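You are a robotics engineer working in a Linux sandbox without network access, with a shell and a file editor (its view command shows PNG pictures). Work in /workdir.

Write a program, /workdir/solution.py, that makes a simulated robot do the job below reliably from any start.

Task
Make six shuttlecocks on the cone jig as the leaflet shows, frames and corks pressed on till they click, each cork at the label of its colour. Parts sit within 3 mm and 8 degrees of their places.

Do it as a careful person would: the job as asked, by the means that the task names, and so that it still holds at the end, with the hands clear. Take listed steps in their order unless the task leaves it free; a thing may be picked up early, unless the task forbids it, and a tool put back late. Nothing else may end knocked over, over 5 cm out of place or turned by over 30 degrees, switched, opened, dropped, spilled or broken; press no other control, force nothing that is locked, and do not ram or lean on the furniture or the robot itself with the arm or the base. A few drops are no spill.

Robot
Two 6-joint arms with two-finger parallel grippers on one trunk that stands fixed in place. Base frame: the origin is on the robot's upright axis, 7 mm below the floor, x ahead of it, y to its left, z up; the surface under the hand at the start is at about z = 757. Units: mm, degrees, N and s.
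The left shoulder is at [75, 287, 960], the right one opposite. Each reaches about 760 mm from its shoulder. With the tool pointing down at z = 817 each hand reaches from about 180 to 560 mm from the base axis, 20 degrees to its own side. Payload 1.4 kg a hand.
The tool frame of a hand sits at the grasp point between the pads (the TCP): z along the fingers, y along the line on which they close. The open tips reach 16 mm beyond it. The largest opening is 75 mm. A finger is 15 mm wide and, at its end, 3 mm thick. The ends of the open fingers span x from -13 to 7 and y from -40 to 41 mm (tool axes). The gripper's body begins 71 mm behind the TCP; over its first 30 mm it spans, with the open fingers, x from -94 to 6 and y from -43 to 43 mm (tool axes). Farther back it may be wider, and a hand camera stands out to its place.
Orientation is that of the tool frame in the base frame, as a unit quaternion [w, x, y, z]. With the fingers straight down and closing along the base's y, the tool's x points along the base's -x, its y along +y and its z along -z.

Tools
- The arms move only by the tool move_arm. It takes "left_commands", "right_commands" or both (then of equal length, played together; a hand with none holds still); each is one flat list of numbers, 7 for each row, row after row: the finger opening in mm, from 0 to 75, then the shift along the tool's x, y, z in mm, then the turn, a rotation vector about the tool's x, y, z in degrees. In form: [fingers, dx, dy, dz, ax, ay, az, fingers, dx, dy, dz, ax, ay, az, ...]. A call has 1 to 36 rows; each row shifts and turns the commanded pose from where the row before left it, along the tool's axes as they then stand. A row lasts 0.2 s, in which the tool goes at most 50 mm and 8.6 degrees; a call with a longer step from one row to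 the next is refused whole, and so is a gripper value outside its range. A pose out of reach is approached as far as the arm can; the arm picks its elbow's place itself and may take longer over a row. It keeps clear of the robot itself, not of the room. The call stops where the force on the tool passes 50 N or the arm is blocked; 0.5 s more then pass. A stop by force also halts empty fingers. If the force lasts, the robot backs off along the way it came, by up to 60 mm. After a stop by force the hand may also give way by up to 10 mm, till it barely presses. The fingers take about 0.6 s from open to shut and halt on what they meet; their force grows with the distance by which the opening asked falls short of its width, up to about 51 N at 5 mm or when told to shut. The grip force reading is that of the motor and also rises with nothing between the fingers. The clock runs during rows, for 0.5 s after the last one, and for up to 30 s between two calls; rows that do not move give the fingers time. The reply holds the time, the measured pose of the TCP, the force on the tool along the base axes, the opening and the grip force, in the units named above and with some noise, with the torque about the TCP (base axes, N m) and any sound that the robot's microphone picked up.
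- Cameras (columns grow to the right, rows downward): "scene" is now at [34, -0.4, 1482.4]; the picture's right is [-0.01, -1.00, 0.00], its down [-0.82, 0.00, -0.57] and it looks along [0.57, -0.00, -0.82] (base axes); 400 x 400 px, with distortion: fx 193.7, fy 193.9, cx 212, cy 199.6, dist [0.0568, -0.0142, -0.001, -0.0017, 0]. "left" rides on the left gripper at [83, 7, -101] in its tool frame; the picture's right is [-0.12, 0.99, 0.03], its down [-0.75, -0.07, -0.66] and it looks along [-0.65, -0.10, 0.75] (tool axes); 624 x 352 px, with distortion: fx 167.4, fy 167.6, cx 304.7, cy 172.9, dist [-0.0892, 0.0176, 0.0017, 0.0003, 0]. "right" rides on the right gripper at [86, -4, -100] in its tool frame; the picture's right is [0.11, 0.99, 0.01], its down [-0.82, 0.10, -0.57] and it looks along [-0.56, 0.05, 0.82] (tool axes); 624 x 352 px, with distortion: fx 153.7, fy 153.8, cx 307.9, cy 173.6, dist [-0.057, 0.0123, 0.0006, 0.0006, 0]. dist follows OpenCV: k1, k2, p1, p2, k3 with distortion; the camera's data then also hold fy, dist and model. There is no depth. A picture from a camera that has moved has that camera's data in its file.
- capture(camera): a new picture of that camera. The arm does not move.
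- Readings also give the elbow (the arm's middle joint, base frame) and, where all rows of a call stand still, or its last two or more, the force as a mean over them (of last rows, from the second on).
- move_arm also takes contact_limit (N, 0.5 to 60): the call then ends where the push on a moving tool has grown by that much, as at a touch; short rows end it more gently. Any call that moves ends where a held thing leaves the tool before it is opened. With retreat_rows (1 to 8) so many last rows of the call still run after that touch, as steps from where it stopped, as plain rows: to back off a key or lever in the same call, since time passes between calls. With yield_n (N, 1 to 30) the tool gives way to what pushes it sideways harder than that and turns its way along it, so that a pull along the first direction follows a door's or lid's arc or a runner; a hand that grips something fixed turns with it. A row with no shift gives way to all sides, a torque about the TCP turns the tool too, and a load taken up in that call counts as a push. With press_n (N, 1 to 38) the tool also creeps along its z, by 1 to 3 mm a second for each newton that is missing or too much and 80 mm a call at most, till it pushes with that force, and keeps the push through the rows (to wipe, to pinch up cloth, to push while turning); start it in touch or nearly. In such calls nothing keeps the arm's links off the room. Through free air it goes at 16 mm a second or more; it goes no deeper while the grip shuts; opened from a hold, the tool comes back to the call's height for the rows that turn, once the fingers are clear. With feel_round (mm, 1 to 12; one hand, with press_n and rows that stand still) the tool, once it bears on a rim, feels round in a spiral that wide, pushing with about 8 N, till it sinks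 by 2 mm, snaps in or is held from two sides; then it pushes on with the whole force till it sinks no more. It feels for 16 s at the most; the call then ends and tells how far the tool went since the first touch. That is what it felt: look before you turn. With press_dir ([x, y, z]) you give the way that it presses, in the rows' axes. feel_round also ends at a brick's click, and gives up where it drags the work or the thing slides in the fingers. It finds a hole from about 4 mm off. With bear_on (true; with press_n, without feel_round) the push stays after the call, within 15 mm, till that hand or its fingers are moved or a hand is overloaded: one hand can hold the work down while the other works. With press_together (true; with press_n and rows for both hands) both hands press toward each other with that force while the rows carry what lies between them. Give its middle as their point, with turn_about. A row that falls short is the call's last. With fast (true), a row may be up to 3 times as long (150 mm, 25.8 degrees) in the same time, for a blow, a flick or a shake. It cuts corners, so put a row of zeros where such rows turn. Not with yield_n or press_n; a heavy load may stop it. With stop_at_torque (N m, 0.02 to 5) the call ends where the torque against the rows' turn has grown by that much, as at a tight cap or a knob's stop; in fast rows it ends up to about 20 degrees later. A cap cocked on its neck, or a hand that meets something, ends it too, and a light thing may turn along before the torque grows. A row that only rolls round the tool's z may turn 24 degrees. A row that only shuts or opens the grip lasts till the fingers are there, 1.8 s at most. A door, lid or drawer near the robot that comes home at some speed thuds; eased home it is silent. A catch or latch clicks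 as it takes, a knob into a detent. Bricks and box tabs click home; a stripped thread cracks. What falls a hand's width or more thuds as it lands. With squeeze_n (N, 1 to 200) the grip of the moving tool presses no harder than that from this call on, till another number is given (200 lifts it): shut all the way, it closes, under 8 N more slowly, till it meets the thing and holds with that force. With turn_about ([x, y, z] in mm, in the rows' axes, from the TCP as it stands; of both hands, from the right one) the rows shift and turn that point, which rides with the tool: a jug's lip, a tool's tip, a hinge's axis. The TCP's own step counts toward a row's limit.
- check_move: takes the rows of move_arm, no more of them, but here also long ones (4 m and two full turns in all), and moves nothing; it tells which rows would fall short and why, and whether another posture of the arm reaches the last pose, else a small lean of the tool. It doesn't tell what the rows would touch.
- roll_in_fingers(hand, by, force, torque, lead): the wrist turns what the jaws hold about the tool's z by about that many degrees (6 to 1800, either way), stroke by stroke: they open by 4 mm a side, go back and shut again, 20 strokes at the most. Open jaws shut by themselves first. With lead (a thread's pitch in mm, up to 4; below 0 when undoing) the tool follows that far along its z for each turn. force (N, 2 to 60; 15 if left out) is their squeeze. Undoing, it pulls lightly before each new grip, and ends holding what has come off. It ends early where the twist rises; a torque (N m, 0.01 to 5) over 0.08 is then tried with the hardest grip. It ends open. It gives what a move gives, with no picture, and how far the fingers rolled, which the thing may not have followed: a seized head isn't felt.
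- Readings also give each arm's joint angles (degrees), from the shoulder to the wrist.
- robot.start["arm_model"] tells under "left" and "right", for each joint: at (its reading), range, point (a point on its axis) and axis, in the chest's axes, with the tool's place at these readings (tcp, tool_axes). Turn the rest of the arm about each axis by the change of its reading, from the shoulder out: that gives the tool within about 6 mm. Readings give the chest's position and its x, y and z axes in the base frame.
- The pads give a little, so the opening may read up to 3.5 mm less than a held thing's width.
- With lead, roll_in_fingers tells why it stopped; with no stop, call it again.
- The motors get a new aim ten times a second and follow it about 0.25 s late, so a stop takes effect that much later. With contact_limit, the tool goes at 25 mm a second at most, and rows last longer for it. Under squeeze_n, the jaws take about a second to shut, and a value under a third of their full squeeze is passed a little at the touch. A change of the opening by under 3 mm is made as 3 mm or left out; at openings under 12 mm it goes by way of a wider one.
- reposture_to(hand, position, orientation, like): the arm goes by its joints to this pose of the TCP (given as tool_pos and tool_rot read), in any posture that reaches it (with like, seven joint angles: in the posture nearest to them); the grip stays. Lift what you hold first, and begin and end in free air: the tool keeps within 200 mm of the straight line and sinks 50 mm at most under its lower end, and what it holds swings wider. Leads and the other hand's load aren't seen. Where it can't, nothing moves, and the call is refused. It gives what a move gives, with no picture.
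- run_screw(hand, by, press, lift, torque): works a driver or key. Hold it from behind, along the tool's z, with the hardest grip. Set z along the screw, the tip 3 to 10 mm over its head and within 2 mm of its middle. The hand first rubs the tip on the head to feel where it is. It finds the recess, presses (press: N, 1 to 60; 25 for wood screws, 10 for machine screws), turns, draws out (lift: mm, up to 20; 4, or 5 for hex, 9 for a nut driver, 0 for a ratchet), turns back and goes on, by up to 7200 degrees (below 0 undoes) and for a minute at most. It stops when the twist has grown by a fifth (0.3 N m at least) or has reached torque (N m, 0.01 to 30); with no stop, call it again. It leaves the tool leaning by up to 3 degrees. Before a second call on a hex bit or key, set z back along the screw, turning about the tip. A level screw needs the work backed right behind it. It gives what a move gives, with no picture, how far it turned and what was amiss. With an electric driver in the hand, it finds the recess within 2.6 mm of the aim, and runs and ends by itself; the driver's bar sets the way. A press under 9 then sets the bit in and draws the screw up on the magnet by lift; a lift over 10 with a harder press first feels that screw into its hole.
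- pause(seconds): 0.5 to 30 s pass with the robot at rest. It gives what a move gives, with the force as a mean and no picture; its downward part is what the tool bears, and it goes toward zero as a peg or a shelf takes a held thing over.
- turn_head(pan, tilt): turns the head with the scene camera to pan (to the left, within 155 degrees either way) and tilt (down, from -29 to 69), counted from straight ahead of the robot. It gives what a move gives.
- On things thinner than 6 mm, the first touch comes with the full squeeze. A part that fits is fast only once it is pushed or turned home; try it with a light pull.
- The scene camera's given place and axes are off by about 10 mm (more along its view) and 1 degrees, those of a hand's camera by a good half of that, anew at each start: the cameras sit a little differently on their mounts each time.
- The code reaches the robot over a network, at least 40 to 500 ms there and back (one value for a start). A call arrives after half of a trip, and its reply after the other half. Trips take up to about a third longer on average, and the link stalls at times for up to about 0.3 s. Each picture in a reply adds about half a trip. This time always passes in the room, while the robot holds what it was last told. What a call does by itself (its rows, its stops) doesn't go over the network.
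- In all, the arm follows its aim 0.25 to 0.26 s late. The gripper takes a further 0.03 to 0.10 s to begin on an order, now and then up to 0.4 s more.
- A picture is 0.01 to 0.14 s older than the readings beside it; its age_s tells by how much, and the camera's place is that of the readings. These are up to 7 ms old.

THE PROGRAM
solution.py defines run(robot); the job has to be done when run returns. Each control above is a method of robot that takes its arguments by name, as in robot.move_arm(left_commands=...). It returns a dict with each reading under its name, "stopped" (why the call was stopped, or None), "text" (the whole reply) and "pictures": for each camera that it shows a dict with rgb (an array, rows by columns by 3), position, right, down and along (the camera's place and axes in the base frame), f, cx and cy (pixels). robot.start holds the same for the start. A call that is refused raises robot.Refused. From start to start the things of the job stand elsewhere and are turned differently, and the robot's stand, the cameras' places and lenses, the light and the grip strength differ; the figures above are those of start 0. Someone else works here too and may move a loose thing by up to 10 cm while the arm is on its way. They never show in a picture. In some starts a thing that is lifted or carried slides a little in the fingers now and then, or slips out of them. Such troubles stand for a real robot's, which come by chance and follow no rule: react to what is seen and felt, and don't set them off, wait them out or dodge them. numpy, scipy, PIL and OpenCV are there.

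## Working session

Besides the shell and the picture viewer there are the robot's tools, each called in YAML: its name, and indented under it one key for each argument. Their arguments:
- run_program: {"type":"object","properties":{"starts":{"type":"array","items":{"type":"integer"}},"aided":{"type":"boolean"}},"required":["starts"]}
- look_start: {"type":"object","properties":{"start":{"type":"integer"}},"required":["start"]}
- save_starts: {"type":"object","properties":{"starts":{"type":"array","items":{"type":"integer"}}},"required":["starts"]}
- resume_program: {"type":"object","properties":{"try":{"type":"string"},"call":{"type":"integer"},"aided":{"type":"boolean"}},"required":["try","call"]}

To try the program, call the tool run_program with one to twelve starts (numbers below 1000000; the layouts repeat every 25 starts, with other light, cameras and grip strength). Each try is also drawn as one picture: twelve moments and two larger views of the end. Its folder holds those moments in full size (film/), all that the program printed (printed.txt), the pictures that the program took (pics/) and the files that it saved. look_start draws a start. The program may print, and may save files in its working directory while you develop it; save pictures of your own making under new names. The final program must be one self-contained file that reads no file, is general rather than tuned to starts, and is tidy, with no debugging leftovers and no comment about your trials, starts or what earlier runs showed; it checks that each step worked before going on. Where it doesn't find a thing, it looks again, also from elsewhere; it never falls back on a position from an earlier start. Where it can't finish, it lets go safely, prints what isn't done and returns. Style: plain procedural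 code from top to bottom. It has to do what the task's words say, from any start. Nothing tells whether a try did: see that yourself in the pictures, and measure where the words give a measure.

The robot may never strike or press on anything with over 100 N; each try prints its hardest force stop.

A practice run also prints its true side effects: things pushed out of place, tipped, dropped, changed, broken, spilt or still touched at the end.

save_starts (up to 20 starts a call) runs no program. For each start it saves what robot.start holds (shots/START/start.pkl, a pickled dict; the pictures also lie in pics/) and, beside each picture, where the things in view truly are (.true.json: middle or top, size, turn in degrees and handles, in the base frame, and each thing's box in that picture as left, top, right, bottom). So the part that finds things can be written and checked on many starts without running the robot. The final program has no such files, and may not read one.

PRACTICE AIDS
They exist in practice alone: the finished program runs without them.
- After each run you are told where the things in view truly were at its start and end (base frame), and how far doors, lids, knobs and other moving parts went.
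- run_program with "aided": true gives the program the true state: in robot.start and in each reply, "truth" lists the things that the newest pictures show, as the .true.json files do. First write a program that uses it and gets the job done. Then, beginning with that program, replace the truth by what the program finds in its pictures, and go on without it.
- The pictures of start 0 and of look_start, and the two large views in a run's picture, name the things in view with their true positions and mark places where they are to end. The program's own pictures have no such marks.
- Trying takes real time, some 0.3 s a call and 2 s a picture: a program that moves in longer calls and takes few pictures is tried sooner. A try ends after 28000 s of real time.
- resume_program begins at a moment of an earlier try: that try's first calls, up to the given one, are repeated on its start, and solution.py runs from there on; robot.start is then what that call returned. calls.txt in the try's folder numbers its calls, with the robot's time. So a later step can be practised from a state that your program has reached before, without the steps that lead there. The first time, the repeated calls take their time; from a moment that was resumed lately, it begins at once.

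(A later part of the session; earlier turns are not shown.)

```bash
cd /workdir && wc -l src/*.py && cat src/p1_head.py src/p2_kin.py src/p3_vision.py
```

```text
  120 src/p1_head.py
   89 src/p2_kin.py
  294 src/p3_vision.py
  235 src/p4_map.py
  124 src/p5_scene.py
   63 src/p6_move.py
  192 src/p7_plan.py
  321 src/p8_job.py
 1438 total
"""Builds six shuttlecocks on the cone jig: all crowns, then all frames, then all corks.

The arms' readings are off by millimetres and degrees, so every picture is matched with drawn
models of the parts, and a Kalman filter keeps both a map of the table and the arms' errors.
Places are in the table frame: x and y as in the base frame, z = 0 on the table top.
Lengths are in mm. Sizes of the work are nominal and get multiplied by the estimated scale.
"""
from types import SimpleNamespace

import cv2
import numpy as np
from scipy import ndimage
from scipy.optimize import linear_sum_assignment
from scipy.spatial.transform import Rotation

HANDS = ('left', 'right')
SIDE = {'left': 1, 'right': -1}
KINDS = ('crown', 'frame', 'cork')
COLOURS = ('red', 'green', 'blue')
UP = np.array([0., 0., 1.])

# Bodies of revolution, drawn from the bottom up. A layer is (form, lower radius, lower height,
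# upper radius, upper height, brightness of its side, brightness of its top).
LAYERS = {
    'crown': [('skirt', 32., 2., 22., 27.7, .6, .6), ('drum', 21.4, 27.7, 21.4, 36.6, .7, 1.),
              ('drum', 17.1, 36.6, 17.1, 40., .8, 1.), ('well', 12.2, 32.4, 12.2, 40., .5, 0.)],
    'frame': [('ring', 19.8, 0., 19.8, 2.8, 1.1, 1.1), ('ribs', 19., 2.5, 12.3, 34., .25, .25),
              ('skirt', 13.6, 27.5, 12.3, 34.5, .55, .55), ('drum', 12.4, 34., 12.3, 34.5, .7, .8),
              ('drum', 5.55, 34.5, 5.55, 40.6, .65, .8)],
    'cork': [('drum', 13.4, 0., 13.4, 5.7, -.05, .6), ('dome', 13.15, 5.7, 13.15, 9.85, .9, .9)],
    'cone': [('skirt', 27., 0., 15.8, 28.6, .15, .15), ('drum', 15.8, 28.6, 15.8, 33.6, .1, .7)],
    'label': [('label', 37., 0., 37., 0., 1., .7)],
}
MARK = {'crown': 37., 'frame': 20., 'cork': 12., 'cone': 33.6, 'label': 0.}  # height measured
RADIUS = {'crown': 32., 'frame': 20., 'cork': 13.5}
HEIGHT = {'crown': 40., 'frame': 40.6, 'cork': 23.}
RING_BORE = 17.6
LABEL_HALF = (11.3, 35.3)
TEXT_HALF = (7., 31.)

# The jig, from the middle of its six cones.
PLATE_TOP = 12.4
PLATE_MIDDLE = np.array([-11., 0.])
PLATE_HALF = np.array([106., 149.])
CONE_ROWS = (45., -45.)
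CONE_COLUMNS = (95., 0., -95.)
LABEL_ROW = -97.5
SEATED = {'crown': 14.2, 'frame': 50.6, 'cork': 85.7}  # height of each part's foot when home
ENTERED = {'crown': .3, 'frame': 1.3, 'cork': 1.7}  # how much higher it rests before the press
PERCHED = {'crown': 5.2, 'frame': 4.6, 'cork': 5.6}  # and when it has missed and stands on the rim

LEAFLET_HALF_WIDTH = 220.
LEAFLET_LEAN = np.radians(27)

# The arms.
SHOULDER_HEIGHT = 960.
TABLE_GUESS = 750.
UPPER_ARM = 264.
FOREARM = np.array([245., 0., 60.])
WRIST = 74.
WRIST_TO_TCP = np.array([-44., 0., -166.3])
FLIP = np.diag([-1., 1., -1.])
STIFFNESS = np.array([75., 72., 72., 9.3, 9.3, 9.3]) * 1000  # N mm per radian
FRICTION = np.radians([.12, .5, .25, .15, .15, .15])
SHIVER = np.radians([.35, .75, -.7, .45, .45, .4])

# Gripping: crowns by the collar, frames by the peg, corks by their straight side.
TIP_CORNER = np.array([7.2, 0., 16.5])
TIP_HEIGHT = {'crown': 27., 'frame': 34.5, 'cork': 0.}
TIP_RISE = {'crown': 3., 'frame': 0., 'cork': 12.}  # how much higher the tips still get a hold
LANDING = {'crown': 0., 'frame': 2., 'cork': 1.}  # the tips are set down on the hub or the table
GRIP_WIDTH = {'crown': 40.5, 'frame': 10.1, 'cork': 25.5}
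OPEN_WIDTH = {'crown': 57., 'frame': 17.5, 'cork': 41.}
TILTS = tuple(range(12, 61, 4))
PRESS_FORCES = (5., 10., 14., 18., 21., 24., 27., 30., 33., 36., 39.)
WRIST_STRAIN = .3  # radians; not far beyond this the arm counts as blocked

# Outline of the two fingers as the hand camera sees it: tool x, distance from the pad, tool z.
FINGERS = np.array([
    [[3.3, 25.3, -68.2], [5.6, 23.8, -50.6], [6.3, 7.5, -12.6], [5.8, 2.9, 15.], [4.5, .7, 17.],
     [-8., -.1, 13.4], [-49.7, 2.1, -35.6]],
    [[6.2, 25.2, -60.6], [6.4, 25., -54.5], [6.3, 7.5, -12.4], [6.2, 2.6, 15.], [4.9, .4, 16.],
     [-7., -.1, 13.9], [-52.9, 2.2, -40.5]]])

# Layout of the filter's state, and of each arm's share of it.
SCALE = 0
JIG = slice(1, 4)
SCENE = slice(4, 10)
ARM = {'left': slice(10, 37), 'right': slice(37, 64)}
FIRST_SPOT = 64
BASE, JOINTS, SAG, MOUNT, PLAY = (slice(0, 6), slice(6, 12), slice(12, 15), slice(15, 21),
                                  slice(21, 27))

S = SimpleNamespace()  # what is known so far in this run


def rot(vector):
    return cv2.Rodrigues(np.asarray(vector, float))[0]


def turn_of(matrix):
    return Rotation.from_matrix(matrix).as_rotvec()


def length(vector):
    return float(np.linalg.norm(vector))


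def unit(vector):
    return vector / (length(vector) + 1e-12)


def blur(image, sigma):
    return cv2.GaussianBlur(image, (0, 0), sigma, borderType=cv2.BORDER_REPLICATE)


def disc_kernel(radius):
    return cv2.getStructuringElement(cv2.MORPH_ELLIPSE, (2 * radius + 1, 2 * radius + 1))


# ---------------------------------------------------------------- kinematics

def shoulder(hand):
    return np.array([60., 300. * SIDE[hand], SHOULDER_HEIGHT])


def tool_axes(yaw, tilt):
    """Fingers down and leaning by tilt toward the bearing yaw, closing on a level line."""
    return rot([0, 0, np.radians(yaw)]) @ rot([0, np.radians(180 - tilt), 0])


def bearing(hand, point):
    way = point[:2] - shoulder(hand)[:2]
    return np.degrees(np.arctan2(way[1], way[0]))


def forward(hand, q):
    """Tool pose in the base frame for six joint angles in radians."""
    swing = rot([0, 0, q[0]])
    upper = swing @ rot([0, q[1], 0])
    fore = upper @ rot([0, q[2] - np.pi / 2, 0])
    wrist = fore @ rot([0, q[3] - np.pi / 2, 0])
    flange = wrist @ rot([q[4], 0, 0]) @ rot([0, 0, q[5]])
    place = (shoulder(hand) + 20 * swing[:, 0] + UPPER_ARM * upper[:, 2] + fore @ FOREARM
             - WRIST * wrist[:, 2] + flange @ WRIST_TO_TCP)
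    return place, flange @ FLIP


def inverse(hand, place, axes):
    """Joint angles for a tool pose in the base frame, and the reach left over."""
    flange = axes @ FLIP
    w = place - flange @ WRIST_TO_TCP - shoulder(hand)
    swing = np.arctan2(w[1], w[0])
    m = rot([0, 0, -swing]) @ flange
    pitch = np.arctan2(m[0, 2], m[2, 2])
    out, up = np.hypot(w[0], w[1]) - 20 + WRIST * np.sin(pitch), w[2] + WRIST * np.cos(pitch)
    fore, span = length(FOREARM), np.hypot(out, up)
    bend = np.arccos(np.clip((span ** 2 - UPPER_ARM ** 2 - fore ** 2) / (2 * UPPER_ARM * fore), -1, 1))
    lift = np.arctan2(out, up) - np.arctan2(fore * np.sin(bend), UPPER_ARM + fore * np.cos(bend))
    elbow = bend + np.arctan2(FOREARM[2], FOREARM[0])
    q = np.array([swing, lift, elbow, pitch + np.pi - lift - elbow,
                  -np.arcsin(np.clip(m[1, 2], -1, 1)), np.arctan2(m[1, 0], m[1, 1])])
    return q, UPPER_ARM + fore - span


def read_joints(hand, reply):
    a = reply[hand + '_joint angles']
    side = SIDE[hand]
    return np.radians([-side * a[0], a[1], a[3], a[4], side * (a[5] - 90), side * a[6]])


def read_pose(hand, reply):
    w, x, y, z = reply[hand + '_tool_rot']
    return np.array(reply[hand + '_tool_pos'], float), Rotation.from_quat([x, y, z, w]).as_matrix()


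def corrected(x, hand, q, place, axes):
    """The true tool pose in the table frame, for a pose as it is read at the joint angles q."""
    errors = x[ARM[hand]]
    loads = np.array([np.sin(q[1]), np.cos(q[1] + q[2] - np.pi / 2) - 1, np.sin(q[1] + q[2] + q[3])])
    true_q = q + errors[JOINTS] + errors[PLAY] + np.r_[0, errors[SAG] * loads, 0, 0]
    (read_place, read_axes), (true_place, true_axes) = forward(hand, q), forward(hand, true_q)
    lean = rot(errors[BASE][3:])
    reach = lean @ (place - read_place + true_place - shoulder(hand))
    return (shoulder(hand) + reach + errors[BASE][:3] - TABLE_GUESS * UP,
            lean @ true_axes @ read_axes.T @ axes)


def as_read(hand, place, axes):
    """What the readings will say when the tool truly has this pose in the table frame."""
    read_place, read_axes = place + TABLE_GUESS * UP, axes
    for _ in range(3):
        q, _ = inverse(hand, read_place, read_axes)
        true_place, true_axes = corrected(S.x, hand, q, read_place, read_axes)
        read_place, read_axes = read_place + place - true_place, axes @ true_axes.T @ read_axes
    return read_place, read_axes


def tool_pose(hand):
    return corrected(S.x, hand, read_joints(hand, S.reply), *read_pose(hand, S.reply))


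def spare_reach(hand, place, axes):
    """How much farther the arm could stretch at this pose; below zero if it can't get there."""
    q, spare = inverse(hand, *as_read(hand, place, axes))
    within = np.all(np.abs(np.degrees(q)) < [140, 113, 168, 84, 80, 110])
    return spare if within else -100.


# ---------------------------------------------------------------- matching models with pictures

def make_lens(picture):
    matrix = np.array([[picture['f'], 0, picture['cx']],
                       [0, picture.get('fy', picture['f']), picture['cy']], [0, 0, 1.]])
    dist = np.array(picture.get('dist', np.zeros(5)), float)
    rows, columns = picture['rgb'].shape[:2]
    grid = np.stack(np.meshgrid(np.arange(columns), np.arange(rows)), -1).astype(float)
    flat = cv2.undistortPointsIter(grid.reshape(-1, 1, 2), matrix, dist, None, None, (3, 60, 1e-9))
    rays = np.dstack([flat.reshape(rows, columns, 2), np.ones((rows, columns))])
    rays /= np.linalg.norm(rays, axis=2, keepdims=True)
    return SimpleNamespace(matrix=matrix, dist=dist, rays=rays.astype(np.float32),
                           size=np.array([columns, rows]), f=picture['f'])


def pixel(lens, points):
    """Column and row of points given in the camera's frame."""
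    z = np.maximum(points[..., 2], np.hypot(points[..., 0], points[..., 1]) / 3.3 + 1e-6)
    x, y = points[..., 0] / z, points[..., 1] / z
    k1, k2, p1, p2, k3 = lens.dist
    r2 = np.minimum(x * x + y * y, 7.)
    gain = 1 + r2 * (k1 + r2 * (k2 + r2 * k3))
    bent = np.stack([x * gain + 2 * p1 * x * y + p2 * (r2 + 2 * x * x),
                     y * gain + p1 * (r2 + 2 * y * y) + 2 * p2 * x * y], -1)
    return bent * np.diag(lens.matrix)[:2] + lens.matrix[:2, 2]


def ray(lens, uv):
    return unit(cv2.getRectSubPix(lens.rays, (1, 1), (float(uv[0]), float(uv[1])))[0, 0].astype(float))


def shape_of(kind):
    """A kind's layers, with heights counted from its mark."""
    return [(form, r0, h0 - MARK[kind], r1, h1 - MARK[kind], side, top)
            for form, r0, h0, r1, h1, side, top in LAYERS[kind]]


def stack_shape(level):
    """The layers of the first parts of a shuttlecock, with heights from the crown's mark."""
    rise = {kind: SEATED[kind] - SEATED['crown'] - MARK['crown'] for kind in KINDS}
    return [(form, r0, h0 + rise[kind], r1, h1 + rise[kind], side, top)
            for kind in KINDS[:level] for form, r0, h0, r1, h1, side, top in LAYERS[kind]]


def outline(lens, shape, centre, axes):
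    """Pixels whose hull encloses a shape; centre and axes are in the camera's frame."""
    rings = [ring for layer in shape for ring in (layer[1:3], layer[3:5])]
    if shape[-1][0] == 'dome':
        radius, height = rings[-1]
        rings += [(radius * np.cos(a), height + radius * np.sin(a)) for a in (.5, 1., 1.5)]
    a = np.linspace(0, 2 * np.pi, 16, endpoint=False)
    points = np.vstack([np.c_[r * np.cos(a), r * np.sin(a), a * 0 + h] for r, h in rings])
    if shape[0][0] == 'label':
        points[:, 0] = np.clip(points[:, 0], -LABEL_HALF[0], LABEL_HALF[0])
    return pixel(lens, centre + S.x[SCALE] * points @ axes.T)


def window(lens, pixels, margin):
    low = np.clip(np.floor(pixels.min(0) - margin).astype(int), 0, lens.size)
    high = np.clip(np.ceil(pixels.max(0) + margin + 1).astype(int), 0, lens.size)
    return slice(low[1], high[1]), slice(low[0], high[0])


def hide(free, pixels, margin=2):
    hull = cv2.convexHull(np.round(pixels).astype(np.int32))
    cv2.fillConvexPoly(free, hull, 0)
    cv2.polylines(free, [hull], True, 0, 2 * margin + 1)


def inside(distance):
    """Share of each pixel in which a signed distance is below zero."""
    slope = np.hypot(*np.gradient(distance))
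    return np.clip(.5 - distance / np.maximum(slope, 1e-6), 0, 1)


def draw(shape, rays, centre, axes):
    """The faces of a shape as [coverage, usual brightness, shading terms]."""
    eye = (-(centre @ axes) / S.x[SCALE]).astype(np.float32)
    rays = rays @ axes.astype(np.float32)
    fall = np.minimum(rays[..., 2], -.02)
    mx, my = rays[..., 0] / fall, rays[..., 1] / fall
    px, py = eye[0] - mx * eye[2], eye[1] - my * eye[2]
    slant = mx * mx + my * my + 1e-9
    nearest, miss = -(px * mx + py * my) / slant, np.abs(px * my - py * mx) / np.sqrt(slant)
    ex, ey = unit(eye[:2])

    def circle(r, h):
        return inside(np.hypot(px + mx * h, py + my * h) - r)

    def across_and_toward(r, h):
        x, y = (px + mx * h) / r, (py + my * h) / r
        return [np.clip(x * ey - y * ex, -1, 1), np.clip(x * ex + y * ey, -1.5, 1.5)]

    def box(half):
        return inside(px - half[0]) * inside(-px - half[0]) * inside(np.abs(py) - half[1])

    faces = []
    for form, r0, h0, r1, h1, side, top in shape:
        if form == 'label':
            return [[box(LABEL_HALF) - box(TEXT_HALF), side, [py / r0]], [box(TEXT_HALF), top, [py / r0]]]
        taper = (r1 - r0) / (h1 - h0)
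        h = np.clip(nearest + taper * miss / np.sqrt(slant * np.maximum(slant - taper ** 2, 1e-12)), h0, h1)
        cover = circle(r0 + taper * (h - h0), h)
        u, v = across_and_toward((r0 + r1) / 2, (h0 + h1) / 2)
        if form == 'well':
            cover = circle(r1, h1)
            through = np.minimum(cover, circle(r0, h0))
            new = [[cover - through, side, [u]], [through, top, [v]]]
        elif form == 'ring':
            cover = np.maximum(cover - np.minimum(circle(RING_BORE, h0), circle(RING_BORE, h1)), 0)
            new = [[cover, side, [u, v]]]
        elif form == 'ribs':
            new = [[cover * (1 - faces[-1][0]), side, [u * u]]]
            cover = 0
        elif form == 'dome':
            start = eye - np.float32([0, 0, h1])
            offset = (start - rays * (rays @ start)[..., None]) / r1
            apart = np.linalg.norm(offset, axis=2)
            cover = np.maximum(cover, inside(apart - 1))
            v = offset @ np.cross(unit(start), np.float32([ey, -ex, 0]))
            new = [[cover, side, [u, v, np.sqrt(np.maximum(1.05 - apart ** 2, .05))]]]
        elif form == 'skirt':
            new = [[cover, side, [u, v, u * u]]]
        else:
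            lid = np.minimum(circle(r1, h1), cover)
            new = [[cover - lid, side, [u]], [lid, top, across_and_toward(r1, h1)]]
        for face in faces:
            face[0] = face[0] * (1 - cover)
        faces += new
    return faces


def template(faces):
    return blur(sum(cover * grey for cover, grey, _ in faces).astype(np.float32), .8)


def shading_terms(faces):
    return np.dstack([cover * term for cover, _, terms in faces for term in [1] + terms]).astype(np.float32)


def detail(image, sigma=2.5):
    return image - blur(image, sigma)


def match_map(view, shape, centre, axes, radius):
    """Correlation of the drawn shape with the picture, for shifts of up to radius pixels."""
    rows, columns = window(view.lens, outline(view.lens, shape, centre, axes), 3)
    rays = view.lens.rays[rows, columns]
    if min(rays.shape[:2]) < 6:
        return np.zeros((2 * radius + 1, 2 * radius + 1), np.float32)
    image = view.vivid if shape[0][0] == 'label' else view.bright
    padded = cv2.copyMakeBorder(image, radius, radius, radius, radius, cv2.BORDER_CONSTANT)
    area = padded[rows.start:rows.stop + 2 * radius, columns.start:columns.stop + 2 * radius]
    return cv2.matchTemplate(area, detail(template(draw(shape, rays, centre, axes)), 4), cv2.TM_CCOEFF_NORMED)


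def search(view, shape, centre, axes, radius):
    """The centre, moved across the picture to where the shape matches best."""
    scores = match_map(view, shape, centre, axes, radius)
    dv, du = np.mgrid[-radius:radius + 1, -radius:radius + 1]
    best = np.argmax(scores - .1 * (du ** 2 + dv ** 2) / radius ** 2)
    return ray(view.lens, pixel(view.lens, centre) + [du.flat[best], dv.flat[best]]) * length(centre)


def fit(view, free, shape, centre, axes, may_tilt=False):
    """Fits a shape to the picture to a fraction of a pixel, each face with a colour of its own.

    Gives its centre and axes in the camera's frame, their covariance, and the share of the
    picture's detail that the shape explains; or None if too little of it is in free view.
    """
    lens, distance = view.lens, length(centre)
    area = window(lens, outline(lens, shape, centre, axes), 5)
    rays = lens.rays[area]
    if min(rays.shape[:2]) < 8:
        return None
    data = detail((view.chroma if shape[0][0] == 'label' else view.rgb)[area])
    crisp = draw(shape, rays, centre, axes)[shape[0][0] == 'skirt':]
    near = cv2.dilate((sum(face[0] for face in crisp) > .3).astype(np.uint8), disc_kernel(3)) > 0
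    used = near & (free[area] > 0)
    if used.sum() < max(30, .45 * near.sum()):
        return None
    along = centre / distance
    across = unit(np.cross([0, 1, 0], along))
    steps = np.zeros((5 if may_tilt else 3, 6))
    steps[:3, :3] = np.array([across * .2 / lens.f, np.cross(along, across) * .2 / lens.f, along * .01]) * distance
    steps[3:, 3:] = .01 * axes.T[:len(steps) - 3]
    leash = 1 / np.array([15., 15., 3., 15., 15.])[:len(steps)] ** 2
    wanted, weight, total = data[used], np.ones(used.sum()), np.zeros(len(steps))
    for _ in range(12 if may_tilt else 8):
        terms = shading_terms(draw(shape, rays, centre, axes))
        basis = detail(blur(terms, .7))[used].astype(float)
        for _ in range(2):
            weighted = basis * weight[:, None]
            solver = np.linalg.solve(weighted.T @ basis + .02 * np.eye(basis.shape[1]), weighted.T)
            colours = solver @ wanted
            rest = wanted - basis @ colours
            energy = np.zeros(used.shape, np.float32)
            energy[used] = (rest ** 2).sum(1)
            energy = blur(energy, 1.)[used]
            weight = 1 / (1 + energy / (4 * np.median(energy) + 1e-6))
        slopes = []
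        for step in steps:
            change = shading_terms(draw(shape, rays, centre + step[:3], rot(step[3:]) @ axes)) - terms
            slope = detail(blur(change @ colours.astype(np.float32), .7))[used]
            slopes.append(slope - basis @ (solver @ slope))
        slopes = np.array(slopes)
        noise = 10 * weight @ (rest ** 2).sum(1) / weight.sum() + 1e-6
        information = np.einsum('n,knc,lnc->kl', weight, slopes, slopes) / noise
        pull = np.einsum('n,knc,nc->k', weight, slopes, rest) / noise
        move = np.linalg.solve(information + np.diag(leash), pull - leash * total)
        move *= min(1, 5 / (np.abs(move).max() + 1e-9))
        total += move
        centre, axes = centre + move @ steps[:, :3], rot(move @ steps[:, 3:]) @ axes
        if np.abs(move).max() < .1:
            break
    spread = steps.T @ np.linalg.inv(information + 1e-4 * np.eye(len(steps))) @ steps
    sideways = .15 ** 2 + (.15 * distance / lens.f) ** 2
    spread[:3, :3] += sideways * np.eye(3) + (.02 * distance) ** 2 * np.outer(along, along)
    return SimpleNamespace(centre=centre, axes=axes, spread=spread,
                           score=1 - (rest ** 2).sum() / ((wanted ** 2).sum() + 1e-6))


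def finger_corners(hand, opening):
    """The outline of both fingers in the tool frame."""
    signs = np.array([[SIDE[hand]], [-SIDE[hand]]])
    return np.stack([FINGERS[..., 0], signs * (FINGERS[..., 1] + opening / 2), FINGERS[..., 2]], -1)


def mount_of(hand, error):
    place, axes = S.mount[hand]
    return place + error[:3], rot(error[3:]) @ axes


def finger_edges(hand, opening, error):
    """Pixels along the fingers' outline and their outward normals, for a given mount error."""
    points, ways = [], []
    for corners in finger_corners(hand, opening):
        for a, b, count in zip(corners, corners[1:], (4, 10, 5, 2, 4, 10)):
            points.append(a + np.outer(np.arange(1, count + 1) / (count + 1), b - a))
            ways.append(np.tile((b - a) * np.sign(corners[0, 1]), (count, 1)))
    place, axes = mount_of(hand, error)
    points, ways = np.vstack(points) - place, np.vstack(ways)
    pixels = pixel(S.lens[hand], points @ axes)
    along = pixel(S.lens[hand], (points + .01 * ways) @ axes) - pixels
    return pixels, along[:, ::-1] * [-1, 1] / np.linalg.norm(along, axis=1, keepdims=True)


def rise_across(image, pixels, normals, shifts):
    def sample(extra):
        spots = pixels[:, None] + normals[:, None] * (shifts + extra)[:, None]
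        return ndimage.map_coordinates(image, [spots[..., 1], spots[..., 0]], order=1, mode='nearest')
    return sample(.7) - sample(-.7)


def find_mount(hand, views):
    """The error of the hand camera's given mount, from where it sees the open fingers."""
    opening = views[0].opening
    images = [blur(view.rgb[..., 1], .6) for view in views]
    coarse = np.log(blur(np.mean(images, 0), 2.) + 10)
    span = np.arange(-16., 17., 2.)
    guesses = [np.array([x, y, z, 0, 0, 0]) for x in span for y in span for z in span]
    error = max(guesses, key=lambda guess: np.minimum(
        rise_across(coarse, *finger_edges(hand, opening, guess), np.zeros(1)), .2).sum())
    sigma = np.array([6., 6., 6., .008, .008, .008])
    for reach in (5., 4., 3., 2., 2., 2.):
        pixels, normals = finger_edges(hand, opening, error)
        shifts = np.arange(-reach, reach + .01, .1)
        rises = np.vstack([rise_across(image, pixels, normals, shifts) for image in images])
        rises = ndimage.gaussian_filter1d(rises, 3, axis=1)
        found = shifts[rises.argmax(1)]
        weight = ((rises.max(1) > 6) & (np.abs(found) < reach - .05)) / (.01 * reach ** 3 + found ** 2)
        slopes = np.stack([((finger_edges(hand, opening, error + step)[0] - pixels) * normals).sum(1)
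                           for step in np.diag(sigma * .01)], 1) * 100
        slopes = np.tile(slopes, (len(images), 1))
        weighted = .25 * slopes.T * weight
        error = error + sigma * np.linalg.solve(weighted @ slopes + np.eye(6), weighted @ found - error / sigma)
    return error


def free_pixels(view):
    """Mask of the pixels that the gripper doesn't cover."""
    free = np.zeros(view.rgb.shape[:2], np.uint8)
    free[2:-2, 2:-2] = 1
    if view.camera in HANDS:
        place, axes = mount_of(view.camera, S.x[ARM[view.camera]][MOUNT])
        for corners in finger_corners(view.camera, view.opening):
            pixels = pixel(view.lens, (np.vstack([corners, corners[-1] - [15, 0, 25]]) - place) @ axes)
            hide(free, pixels[2:])
            hide(free, pixels[[0, 1, 2, 6, 7]])
        body = np.array([[x, y, z] for x in (-60, 6) for y in (-45, 45) for z in (-68, -130)])
        hide(free, pixel(view.lens, (body - place) @ axes))
    return free
```

```bash
cd /workdir && cat src/p4_map.py src/p5_scene.py src/p6_move.py
```

```text
# ---------------------------------------------------------------- the map

def prior_spread():
    arm = np.r_[8, 8, 12, np.radians([.4, 1.5, .3]), np.radians([1, 1, 1, 3, 3, 3]),
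                np.radians([.3, 1, .6]), .6, .4, .6, np.radians([.2, .2, .2]), play_spread()]
    sigma = np.r_[.06, 20, 20, .1, 8, 8, 15, np.radians([1, 1, 1]), arm, arm, [.6] * 12, [30] * 36]
    return np.diag(sigma ** 2)


def play_spread():
    return np.radians([.12, .07, .07, .12, .12, .15])


def begin(robot):
    S.robot, S.reply = robot, robot.start
    S.P = prior_spread()
    S.x = np.zeros(len(S.P))
    S.x[SCALE] = 1.
    S.lens, S.mount = {}, {}
    S.held = S.busy = S.leaflet = S.wall = None
    S.opening = {hand: 75. for hand in HANDS}
    S.aim, S.clicks = {hand: read_pose(hand, S.reply) for hand in HANDS}, 0
    S.label_hues = {column: np.zeros(3) for column in CONE_COLUMNS}
    S.last_joints = {hand: np.zeros(6) for hand in HANDS}
    spots = (slice(at, at + 2) for at in range(FIRST_SPOT, len(S.x), 2))
    S.seats = [SimpleNamespace(row=row, column=column, level=0, failures=0, spot=next(spots))
               for row in CONE_ROWS for column in CONE_COLUMNS]
    S.parts = [SimpleNamespace(kind=kind, state='lost', hue=np.zeros(3), misses=0, failures=0, spot=next(spots))
               for kind in KINDS for _ in S.seats]
    for hand in HANDS:
        picture = robot.start['pictures'][hand]
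        place, axes = read_pose(hand, robot.start)
        S.mount[hand] = axes.T @ (picture['position'] - place), axes.T @ camera_axes(picture)


def camera_axes(picture):
    return np.array([picture['right'], picture['down'], picture['along']], float).T


def capture(camera):
    picture = S.robot.capture(camera=camera)['pictures'][camera]
    if camera not in S.lens:
        S.lens[camera] = make_lens(picture)
    rgb = np.asarray(picture['rgb'], np.float32)
    chroma = rgb - rgb.mean(2, keepdims=True)
    view = SimpleNamespace(camera=camera, lens=S.lens[camera], rgb=rgb, chroma=chroma,
                           bright=detail(rgb[..., 0], 4), vivid=detail(np.linalg.norm(chroma, axis=2), 4),
                           place=np.array(picture['position'], float), axes=camera_axes(picture))
    if camera in HANDS:
        view.joints, view.opening = read_joints(camera, S.reply), S.reply[camera + '_opening']
    return view


def camera_pose(x, view):
    """Where the camera truly was, in the table frame."""
    if view.camera == 'scene':
        return view.place + x[SCENE][:3] - TABLE_GUESS * UP, rot(x[SCENE][3:]) @ view.axes
    hand = view.camera
    axes = view.axes @ S.mount[hand][1].T
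    place, axes = corrected(x, hand, view.joints, view.place - axes @ S.mount[hand][0], axes)
    offset, turn = mount_of(hand, x[ARM[hand]][MOUNT])
    return place + axes @ offset, axes @ turn


def on_level(view, uv, height):
    """The point at a height over the table that a pixel shows."""
    eye, axes = camera_pose(S.x, view)
    way = axes @ ray(view.lens, uv)
    return eye + way * (height - eye[2]) / min(way[2], -.01)


def on_jig(x, point):
    return np.r_[x[JIG][:2], 0] + rot([0, 0, x[JIG][2]]) @ point * x[SCALE]


def seat_place(x, seat, height):
    return on_jig(x, [seat.row, seat.column, height]) + np.r_[x[seat.spot], 0] * (seat.level > 0)


def part_place(x, part, height=0.):
    return np.r_[x[part.spot], height * x[SCALE]]


def standing_parts():
    return [part for part in S.parts if part.state == 'standing']


def landmarks():
    """Everything in the map that a picture can be matched with."""
    marks = [SimpleNamespace(part=part, seat=None, shape=shape_of(part.kind), height=MARK[part.kind])
             for part in standing_parts()]
    for seat in S.seats:
        shape, height = shape_of('cone'), PLATE_TOP + MARK['cone']
        if seat.level:
            shape, height = stack_shape(seat.level), SEATED['crown'] + MARK['crown']
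        marks.append(SimpleNamespace(part=None, seat=seat, shape=shape, height=height))
    return marks + [SimpleNamespace(part=None, seat=None, shape=shape_of('label'), column=column)
                    for column in CONE_COLUMNS]


def mark_places(x, marks):
    return np.array([part_place(x, mark.part, mark.height) if mark.part
                     else seat_place(x, mark.seat, mark.height) if mark.seat
                     else on_jig(x, [LABEL_ROW, mark.column, PLATE_TOP]) for mark in marks])


def expected(x, view, marks):
    """Where marks lie in the camera's frame, and how that changes with the state."""
    eye, axes = camera_pose(x, view)
    places = mark_places(x, marks)
    centres = (places - eye) @ axes
    slopes = np.zeros((len(marks), 3, len(x)))
    own = range(len(x))[ARM.get(view.camera, SCENE)]
    for i in [*range(JIG.stop), *own]:
        moved = x.copy()
        moved[i] += 1e-5
        if i in own:
            new_eye, new_axes = camera_pose(moved, view)
            slopes[..., i] = ((places - new_eye) @ new_axes - centres) * 1e5
        else:
            slopes[..., i] = (mark_places(moved, marks) - places) @ axes * 1e5
    for slope, mark in zip(slopes, marks):
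        if mark.part or (mark.seat and mark.seat.level):
            slope[:, (mark.part or mark.seat).spot] = axes[:2].T
    return centres, slopes


def loosen(indices, sigma, keep=0.):
    """Forgets (all but the share keep of) what is known about some entries of the state."""
    S.P[indices, :] *= keep
    S.P[:, indices] *= keep
    S.P[indices, indices] += np.diag(np.ones(indices.stop - indices.start) * sigma ** 2 * (1 - keep ** 2))


def update(view, marks):
    """Robust Kalman update with the fitted marks; gives those that agree with the rest."""
    if not marks:
        return []
    seen = np.array([mark.fit.centre for mark in marks]) / S.x[SCALE]
    whiten = np.array([np.linalg.inv(np.linalg.cholesky(mark.fit.spread[:3, :3])) for mark in marks])
    x, weight = S.x, np.ones(len(marks))
    for _ in range(3):
        centres, slopes = expected(x, view, marks)
        slopes[..., SCALE] -= seen
        slopes = (whiten @ slopes).reshape(-1, len(x))
        news = np.einsum('nij,nj->ni', whiten, seen * x[SCALE] - centres).ravel() + slopes @ (x - S.x)
        shared = slopes @ S.P
        for _ in range(5):
            gain = np.linalg.solve(shared @ slopes.T + np.diag(np.repeat(1 / weight, 3)), shared).T
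            misfit = ((news - slopes @ (gain @ news)).reshape(-1, 3) ** 2).sum(1)
            weight = 1 / (1 + misfit / 5)
        x = S.x + gain @ news
    S.x, S.P = x, S.P - gain @ shared
    S.P = (S.P + S.P.T) / 2
    return [mark for mark, value in zip(marks, misfit) if value < 25]


def best_turn(view, marks):
    """The turn of the camera that lines all marks up with the picture at once."""
    span = np.radians(np.arange(-12, 12.1, .75))
    turns = Rotation.from_rotvec(np.stack(np.meshgrid(span, span, span), -1).reshape(-1, 3)).as_matrix()
    votes = np.zeros(len(turns))
    for mark in marks:
        scores = np.maximum(match_map(view, mark.shape, mark.centre, mark.axes, 60), 0) ** 3
        shift = pixel(view.lens, turns @ mark.centre) - pixel(view.lens, mark.centre)
        u, v = np.clip(np.round(shift).astype(int) + 60, 0, 120).T
        votes += blur(cv2.dilate(scores, disc_kernel(4)), 1.5)[v, u]
    return turns[np.argmax(votes)]


def observe(view, free=None):
    """Matches the map with a picture and updates it; gives the marks that were recognised."""
    if view.camera in HANDS:
        hand = view.camera
        keep = np.exp(-length(view.joints - S.last_joints[hand]) / .3) * .8
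        play = slice(ARM[hand].start + PLAY.start, ARM[hand].stop)
        S.x[play] *= keep
        loosen(play, play_spread(), keep)
        S.last_joints[hand] = view.joints
    free = free_pixels(view) if free is None else free
    marks = landmarks()
    axes = camera_pose(S.x, view)[1].T @ rot([0, 0, S.x[JIG][2]])
    for mark, centre, slope in zip(marks, *expected(S.x, view, marks)):
        across = np.cross(unit(centre), slope.T).T
        mark.centre, mark.axes, mark.fit = centre, axes, None
        mark.doubt = np.sqrt(np.trace(across @ S.P @ across.T)) * view.lens.f / length(centre)
    farthest = 1500 if view.camera == 'scene' else 480
    marks = sorted((mark for mark in marks if mark.centre[2] > .2 * length(mark.centre)),
                   key=lambda mark: length(mark.centre))
    clear = [mark for mark in marks if length(mark.centre) < farthest and unit(mark.centre) @ axes[:, 2] < -.17
             and np.all(np.abs(pixel(view.lens, mark.centre) - view.lens.size / 2) < view.lens.size / 2 - 8)]
    adrift = len(clear) >= 4 and min(mark.doubt for mark in clear) > 4 and view.camera in HANDS
    turn = best_turn(view, clear) if adrift else np.eye(3)
    for mark in marks:
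        centre, mark.axes = turn @ mark.centre, turn @ mark.axes
        if any(mark is other for other in clear):
            radius = 8 if adrift else int(np.clip(3 * mark.doubt + 1, 2, 20))
            mark.fit = fit(view, free, mark.shape, search(view, mark.shape, centre, mark.axes, radius), mark.axes)
        mark.found = bool(mark.fit) and mark.fit.score > .5
        if mark.found:
            centre = mark.fit.centre
            if mark.part and mark.part.kind == 'cork' or mark.shape[0][0] == 'label':
                mark.hue = hue_of(view, free, mark.shape, centre, mark.axes)
        if mark.shape[0][0] != 'label':
            hide(free, outline(view.lens, mark.shape, centre, mark.axes), 1)
    agreed = update(view, [mark for mark in marks if mark.found])
    for mark in marks:
        if mark.part and mark.fit and length(mark.centre) < 350:
            mark.part.misses += 1
    for mark in agreed:
        if mark.part:
            mark.part.misses = 0
            mark.part.hue = mark.part.hue + getattr(mark, 'hue', 0)
        elif not mark.seat:
            S.label_hues[mark.column] += mark.hue
    return agreed


def hue_of(view, free, shape, centre, axes):
    """Votes for red, green and blue from a cork's stripe or a label, more for a better view."""
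    area = window(view.lens, outline(view.lens, shape, centre, axes), 5)
    faces = draw(shape, view.lens.rays[area], centre, axes)
    first, last = (np.maximum(blur(face[0], .7) - .5, 0) ** 2 * free[area] for face in (faces[0], faces[-1]))
    if min(first.sum(), last.sum()) < .05:
        return np.zeros(3)
    colour = np.tensordot(first, view.rgb[area], 2) / first.sum()
    if shape[0][0] != 'label':
        colour = colour * last.sum() / np.tensordot(last, view.rgb[area] + 1, 2)
    return (colour / colour.mean() - 1) * first.sum()


def colour_of(hue):
    return COLOURS[np.argmax(hue)] if length(hue) > .1 else None


# ---------------------------------------------------------------- overview from the head camera

def table_points(view, height):
    """For every pixel, the point at this height over the table that it shows."""
    eye, axes = camera_pose(S.x, view)
    ways = view.lens.rays @ axes.T
    return eye[:2] + ways[..., :2] * (height - eye[2]) / np.minimum(ways[..., 2:], -.01)


def split_table(view):
    """Masks of the bare green table and of its whole top, and the table's colour."""
    x, y = np.moveaxis(table_points(view, 0.), -1, 0)
    smooth = blur(view.rgb, .8) + 1
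    colour = np.median(smooth[(x > 280) & (x < 700) & (y > -550) & (y < 350)], 0)
    greenness = np.log(smooth[..., 1] ** 2 / smooth[..., 0] / smooth[..., 2])
    bare = (greenness > .55 * np.log(colour[1] ** 2 / colour[0] / colour[2])) & (smooth[..., 1] > .2 * colour[1])
    blobs, _ = ndimage.label(ndimage.binary_opening(bare, iterations=2))
    largest = blobs == np.argmax(np.bincount(blobs.ravel())[1:]) + 1
    top = np.zeros(bare.shape, np.uint8)
    cv2.fillConvexPoly(top, cv2.convexHull(cv2.findNonZero(largest.astype(np.uint8))), 1)
    return bare & (top > 0), top > 0, colour


def find_jig(view):
    """Finds the dark plate on the table and enters its place, turn and scale in the map."""
    bare, top, colour = split_table(view)
    dark = top & ~bare & (blur(view.rgb[..., 1], .8) < .8 * colour[1])
    dark = ndimage.binary_fill_holes(ndimage.binary_closing(ndimage.binary_opening(dark), iterations=2))
    blobs, count = ndimage.label(dark)
    points, best = table_points(view, PLATE_TOP), .5
    for blob in range(1, count + 1):
        corners = cv2.boxPoints(cv2.minAreaRect(points[blobs == blob].astype(np.float32)))
        short, long = sorted((corners[1] - corners[0], corners[2] - corners[1]), key=length)
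        sizes = np.array([length(short), length(long)]) / (2 * PLATE_HALF) + 1e-6
        if np.abs(np.log(sizes)).sum() < best:
            best = np.abs(np.log(sizes)).sum()
            turn = -np.arctan(long[0] / (long[1] + 1e-9))
            S.x[SCALE] = np.clip(sizes[1], .88, 1.12)
            S.x[JIG] = np.r_[corners.mean(0) - rot([0, 0, turn])[:2, :2] @ PLATE_MIDDLE, turn]
    return best < .5


def leaflet_mask(view, bare, top, colour):
    pale = top & ~bare & (blur(view.rgb[..., 0], .6) > 1.25 * colour[0])
    blobs, count = ndimage.label(ndimage.binary_opening(ndimage.binary_fill_holes(pale), np.ones((3, 25))))
    if not count:
        return None
    return blobs == np.argmax(np.bincount(blobs.ravel())[1:]) + 1


def find_surroundings(view):
    """Notes the foot line of the standing leaflet and the table's left edge, where a wall is."""
    bare, top, colour = split_table(view)
    points = table_points(view, 0.)
    edge = np.array([points[row, np.argmax(top[row])] for row in range(len(top)) if top[row].any()])
    edge = edge[(edge[:, 0] > 330) & (edge[:, 0] < 750)]
    S.wall = np.polyfit(edge[:, 0], edge[:, 1], 1)
    sheet = leaflet_mask(view, bare, top, colour)
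    if sheet is not None:
        columns = np.flatnonzero(sheet.any(0))
        foot = points[len(sheet) - 1 - np.argmax(sheet[::-1, columns], 0), columns]
        pairs = [(a, b) for a in foot[::4] for b in foot[::4] if a[1] - b[1] > 150]
        if pairs:
            on_line = max((np.abs((foot - a) @ unit((b - a)[::-1] * [1, -1])) < 7 for a, b in pairs), key=np.sum)
            line = np.polyfit(foot[on_line, 1], foot[on_line, 0], 1)
            middle = (foot[on_line, 1].min() + foot[on_line, 1].max()) / 2
            S.leaflet = np.array([np.polyval(line, middle), middle, 0]), rot([0, 0, -np.arctan(line[0])])


def whiteness(view):
    """How much paler than the bare table each pixel is; zero off the table and on the fixtures."""
    bare, top, colour = split_table(view)
    red = view.rgb[..., 0]
    ground = blur(red * bare, 5) / (blur(bare.astype(np.float32), 5) + 1e-3)
    ratio = colour[0] / colour[1]
    greyness = cv2.dilate(blur(red - ratio * view.rgb[..., 1], .8), disc_kernel(1)) / (1 - ratio)
    pale = np.minimum(red - ground, 1.5 * greyness) / np.sqrt(np.maximum(ground, 10) * colour[0])
    free = cv2.erode(top.astype(np.uint8), disc_kernel(1))
    eye, axes = camera_pose(S.x, view)
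    plate = [on_jig(S.x, np.r_[PLATE_MIDDLE + PLATE_HALF * [a, b], PLATE_TOP]) for a in (-1, 1) for b in (-1, 1)]
    hide(free, pixel(view.lens, (plate - eye) @ axes), 0)
    for mark in landmarks():
        if mark.seat:
            hide(free, outline(view.lens, mark.shape, (mark_places(S.x, [mark])[0] - eye) @ axes, axes.T), 1)
    if S.leaflet:
        sheet = np.array([[z * np.tan(LEAFLET_LEAN), y * LEAFLET_HALF_WIDTH * S.x[SCALE], z] for y in (-1, 1) for z in (0, 290)])
        hide(free, pixel(view.lens, (S.leaflet[0] + sheet @ S.leaflet[1].T - eye) @ axes), 1)
    return (np.maximum(pale, 0) * free).astype(np.float32)


def spot_parts(view, pale):
    """Explains the pale blobs of a picture as standing parts; gives (likeness, kind, place)."""
    eye, axes = camera_pose(S.x, view)
    pale, spotted = pale.copy(), []
    for _ in range(40):
        _, peak, _, uv = cv2.minMaxLoc(blur(pale, 2.5))
        if peak < .12:
            break
        padded, options = cv2.copyMakeBorder(pale, 6, 6, 6, 6, cv2.BORDER_CONSTANT), []
        for kind in KINDS:
            shape = shape_of(kind)
            centre = (np.r_[on_level(view, uv, HEIGHT[kind] / 2)[:2], MARK[kind] * S.x[SCALE]] - eye) @ axes
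            rows, columns = window(view.lens, outline(view.lens, shape, centre, axes.T), 3)
            model = template(draw(shape, view.lens.rays[rows, columns], centre, axes.T))
            area = padded[rows.start:rows.stop + 12, columns.start:columns.stop + 12]
            _, likeness, _, shift = cv2.minMaxLoc(cv2.matchTemplate(area, model, cv2.TM_CCOEFF_NORMED))
            gain = cv2.matchTemplate(area, model, cv2.TM_CCORR)[shift[1], shift[0]] / length(model)
            shift = np.array(shift) - 6
            place = on_level(view, pixel(view.lens, centre) + shift, MARK[kind] * S.x[SCALE])
            options.append((gain * likeness, likeness, kind, place, outline(view.lens, shape, centre, axes.T) + shift))
        _, likeness, kind, place, pixels = max(options, key=lambda option: option[0])
        spotted.append((likeness, kind, place))
        hide(pale, pixels, 1)
        cv2.circle(pale, uv, 2, 0, -1)
    return sorted(spotted, key=lambda spot: -spot[0])


def enter(part, place, sigma):
    """Enters a part in the map as standing at this place."""
    part.state, part.misses = 'standing', 0
    S.x[part.spot] = place[:2]
    loosen(part.spot, sigma)


# ---------------------------------------------------------------- moving

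def command(hand, aims, step=40., **options):
    """Leads the commanded pose through aims in the base frame; tells whether it got there."""
    rows = []
    place, axes = S.aim[hand]
    for goal, goal_axes in aims:
        count = int(max(length(goal - place) / step, np.degrees(length(turn_of(axes.T @ goal_axes))) / 8)) + 1
        for left in range(count, 0, -1):
            shift = np.round((goal - place) @ axes / left, 1)  # the robot rounds rows like this
            turn = np.round(np.degrees(turn_of(axes.T @ goal_axes)) / left, 2)
            rows.append([S.opening[hand], *shift, *turn])
            place, axes = place + axes @ shift, axes @ rot(np.radians(turn))
    S.aim[hand] = place, axes
    for first in range(0, len(rows), 36):
        numbers = np.ravel(rows[first:first + 36]).tolist()
        S.reply = S.robot.move_arm(**{hand + '_commands': numbers}, **options)
        S.clicks += any(sound in S.reply['text'].partition('heard')[2] for sound in ('snap', 'click'))
        if S.reply['stopped'] or 'out of reach' in S.reply['text']:
            S.aim[hand] = read_pose(hand, S.reply)
            return False
    return True


def shiver(hand, q, count=14):
    """A dying shake about the joint angles q, which takes the friction's slack out of the joints."""
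    return [forward(hand, q + SHIVER * (-1) ** i * share) for i, share in enumerate(np.linspace(1, 0, count))]


def move(hand, *poses, step=40., fine=False):
    """Moves through poses in the table frame, in free air."""
    aims = [as_read(hand, *pose) for pose in poses]
    arrived = command(hand, aims + (shiver(hand, inverse(hand, *aims[-1])[0]) if fine else aims[-1:]), step)
    if fine:
        (place, axes), (read_place, read_axes) = S.aim[hand], read_pose(hand, S.reply)
        gain = np.clip(length(read_place - place) / 8, .4, 1)
        S.aim[hand] = place + gain * (read_place - place), rot(gain * turn_of(read_axes @ axes.T)) @ axes
    return arrived


def glide(hand, way):
    """Aims that shift the tool on a straight line, each joint led by what its friction holds back."""
    place, axes = S.aim[hand]
    shares = np.linspace(0, 1, int(length(way) / 2.5) + 2)
    angles = np.array([inverse(hand, place + share * way, axes)[0] for share in shares])
    lead = FRICTION * np.tanh((angles[1] - angles[0]) / np.radians(.05))
    return [forward(hand, q + lead) for q in angles[1:]]


def strain(hand, q, point, force):
    """How far each soft joint has to be commanded past q to exert a force at a point of the tool."""
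    def place_of(angles):
        place, axes = forward(hand, angles)
        return place + axes @ point
    levers = np.array([place_of(q + change) - place_of(q) for change in 1e-5 * np.eye(6)]) * 1e5
    return levers @ force / STIFFNESS


def set_opening(hand, opening, **options):
    S.opening[hand] = float(opening)
    command(hand, [S.aim[hand]] * 3, **options)
```

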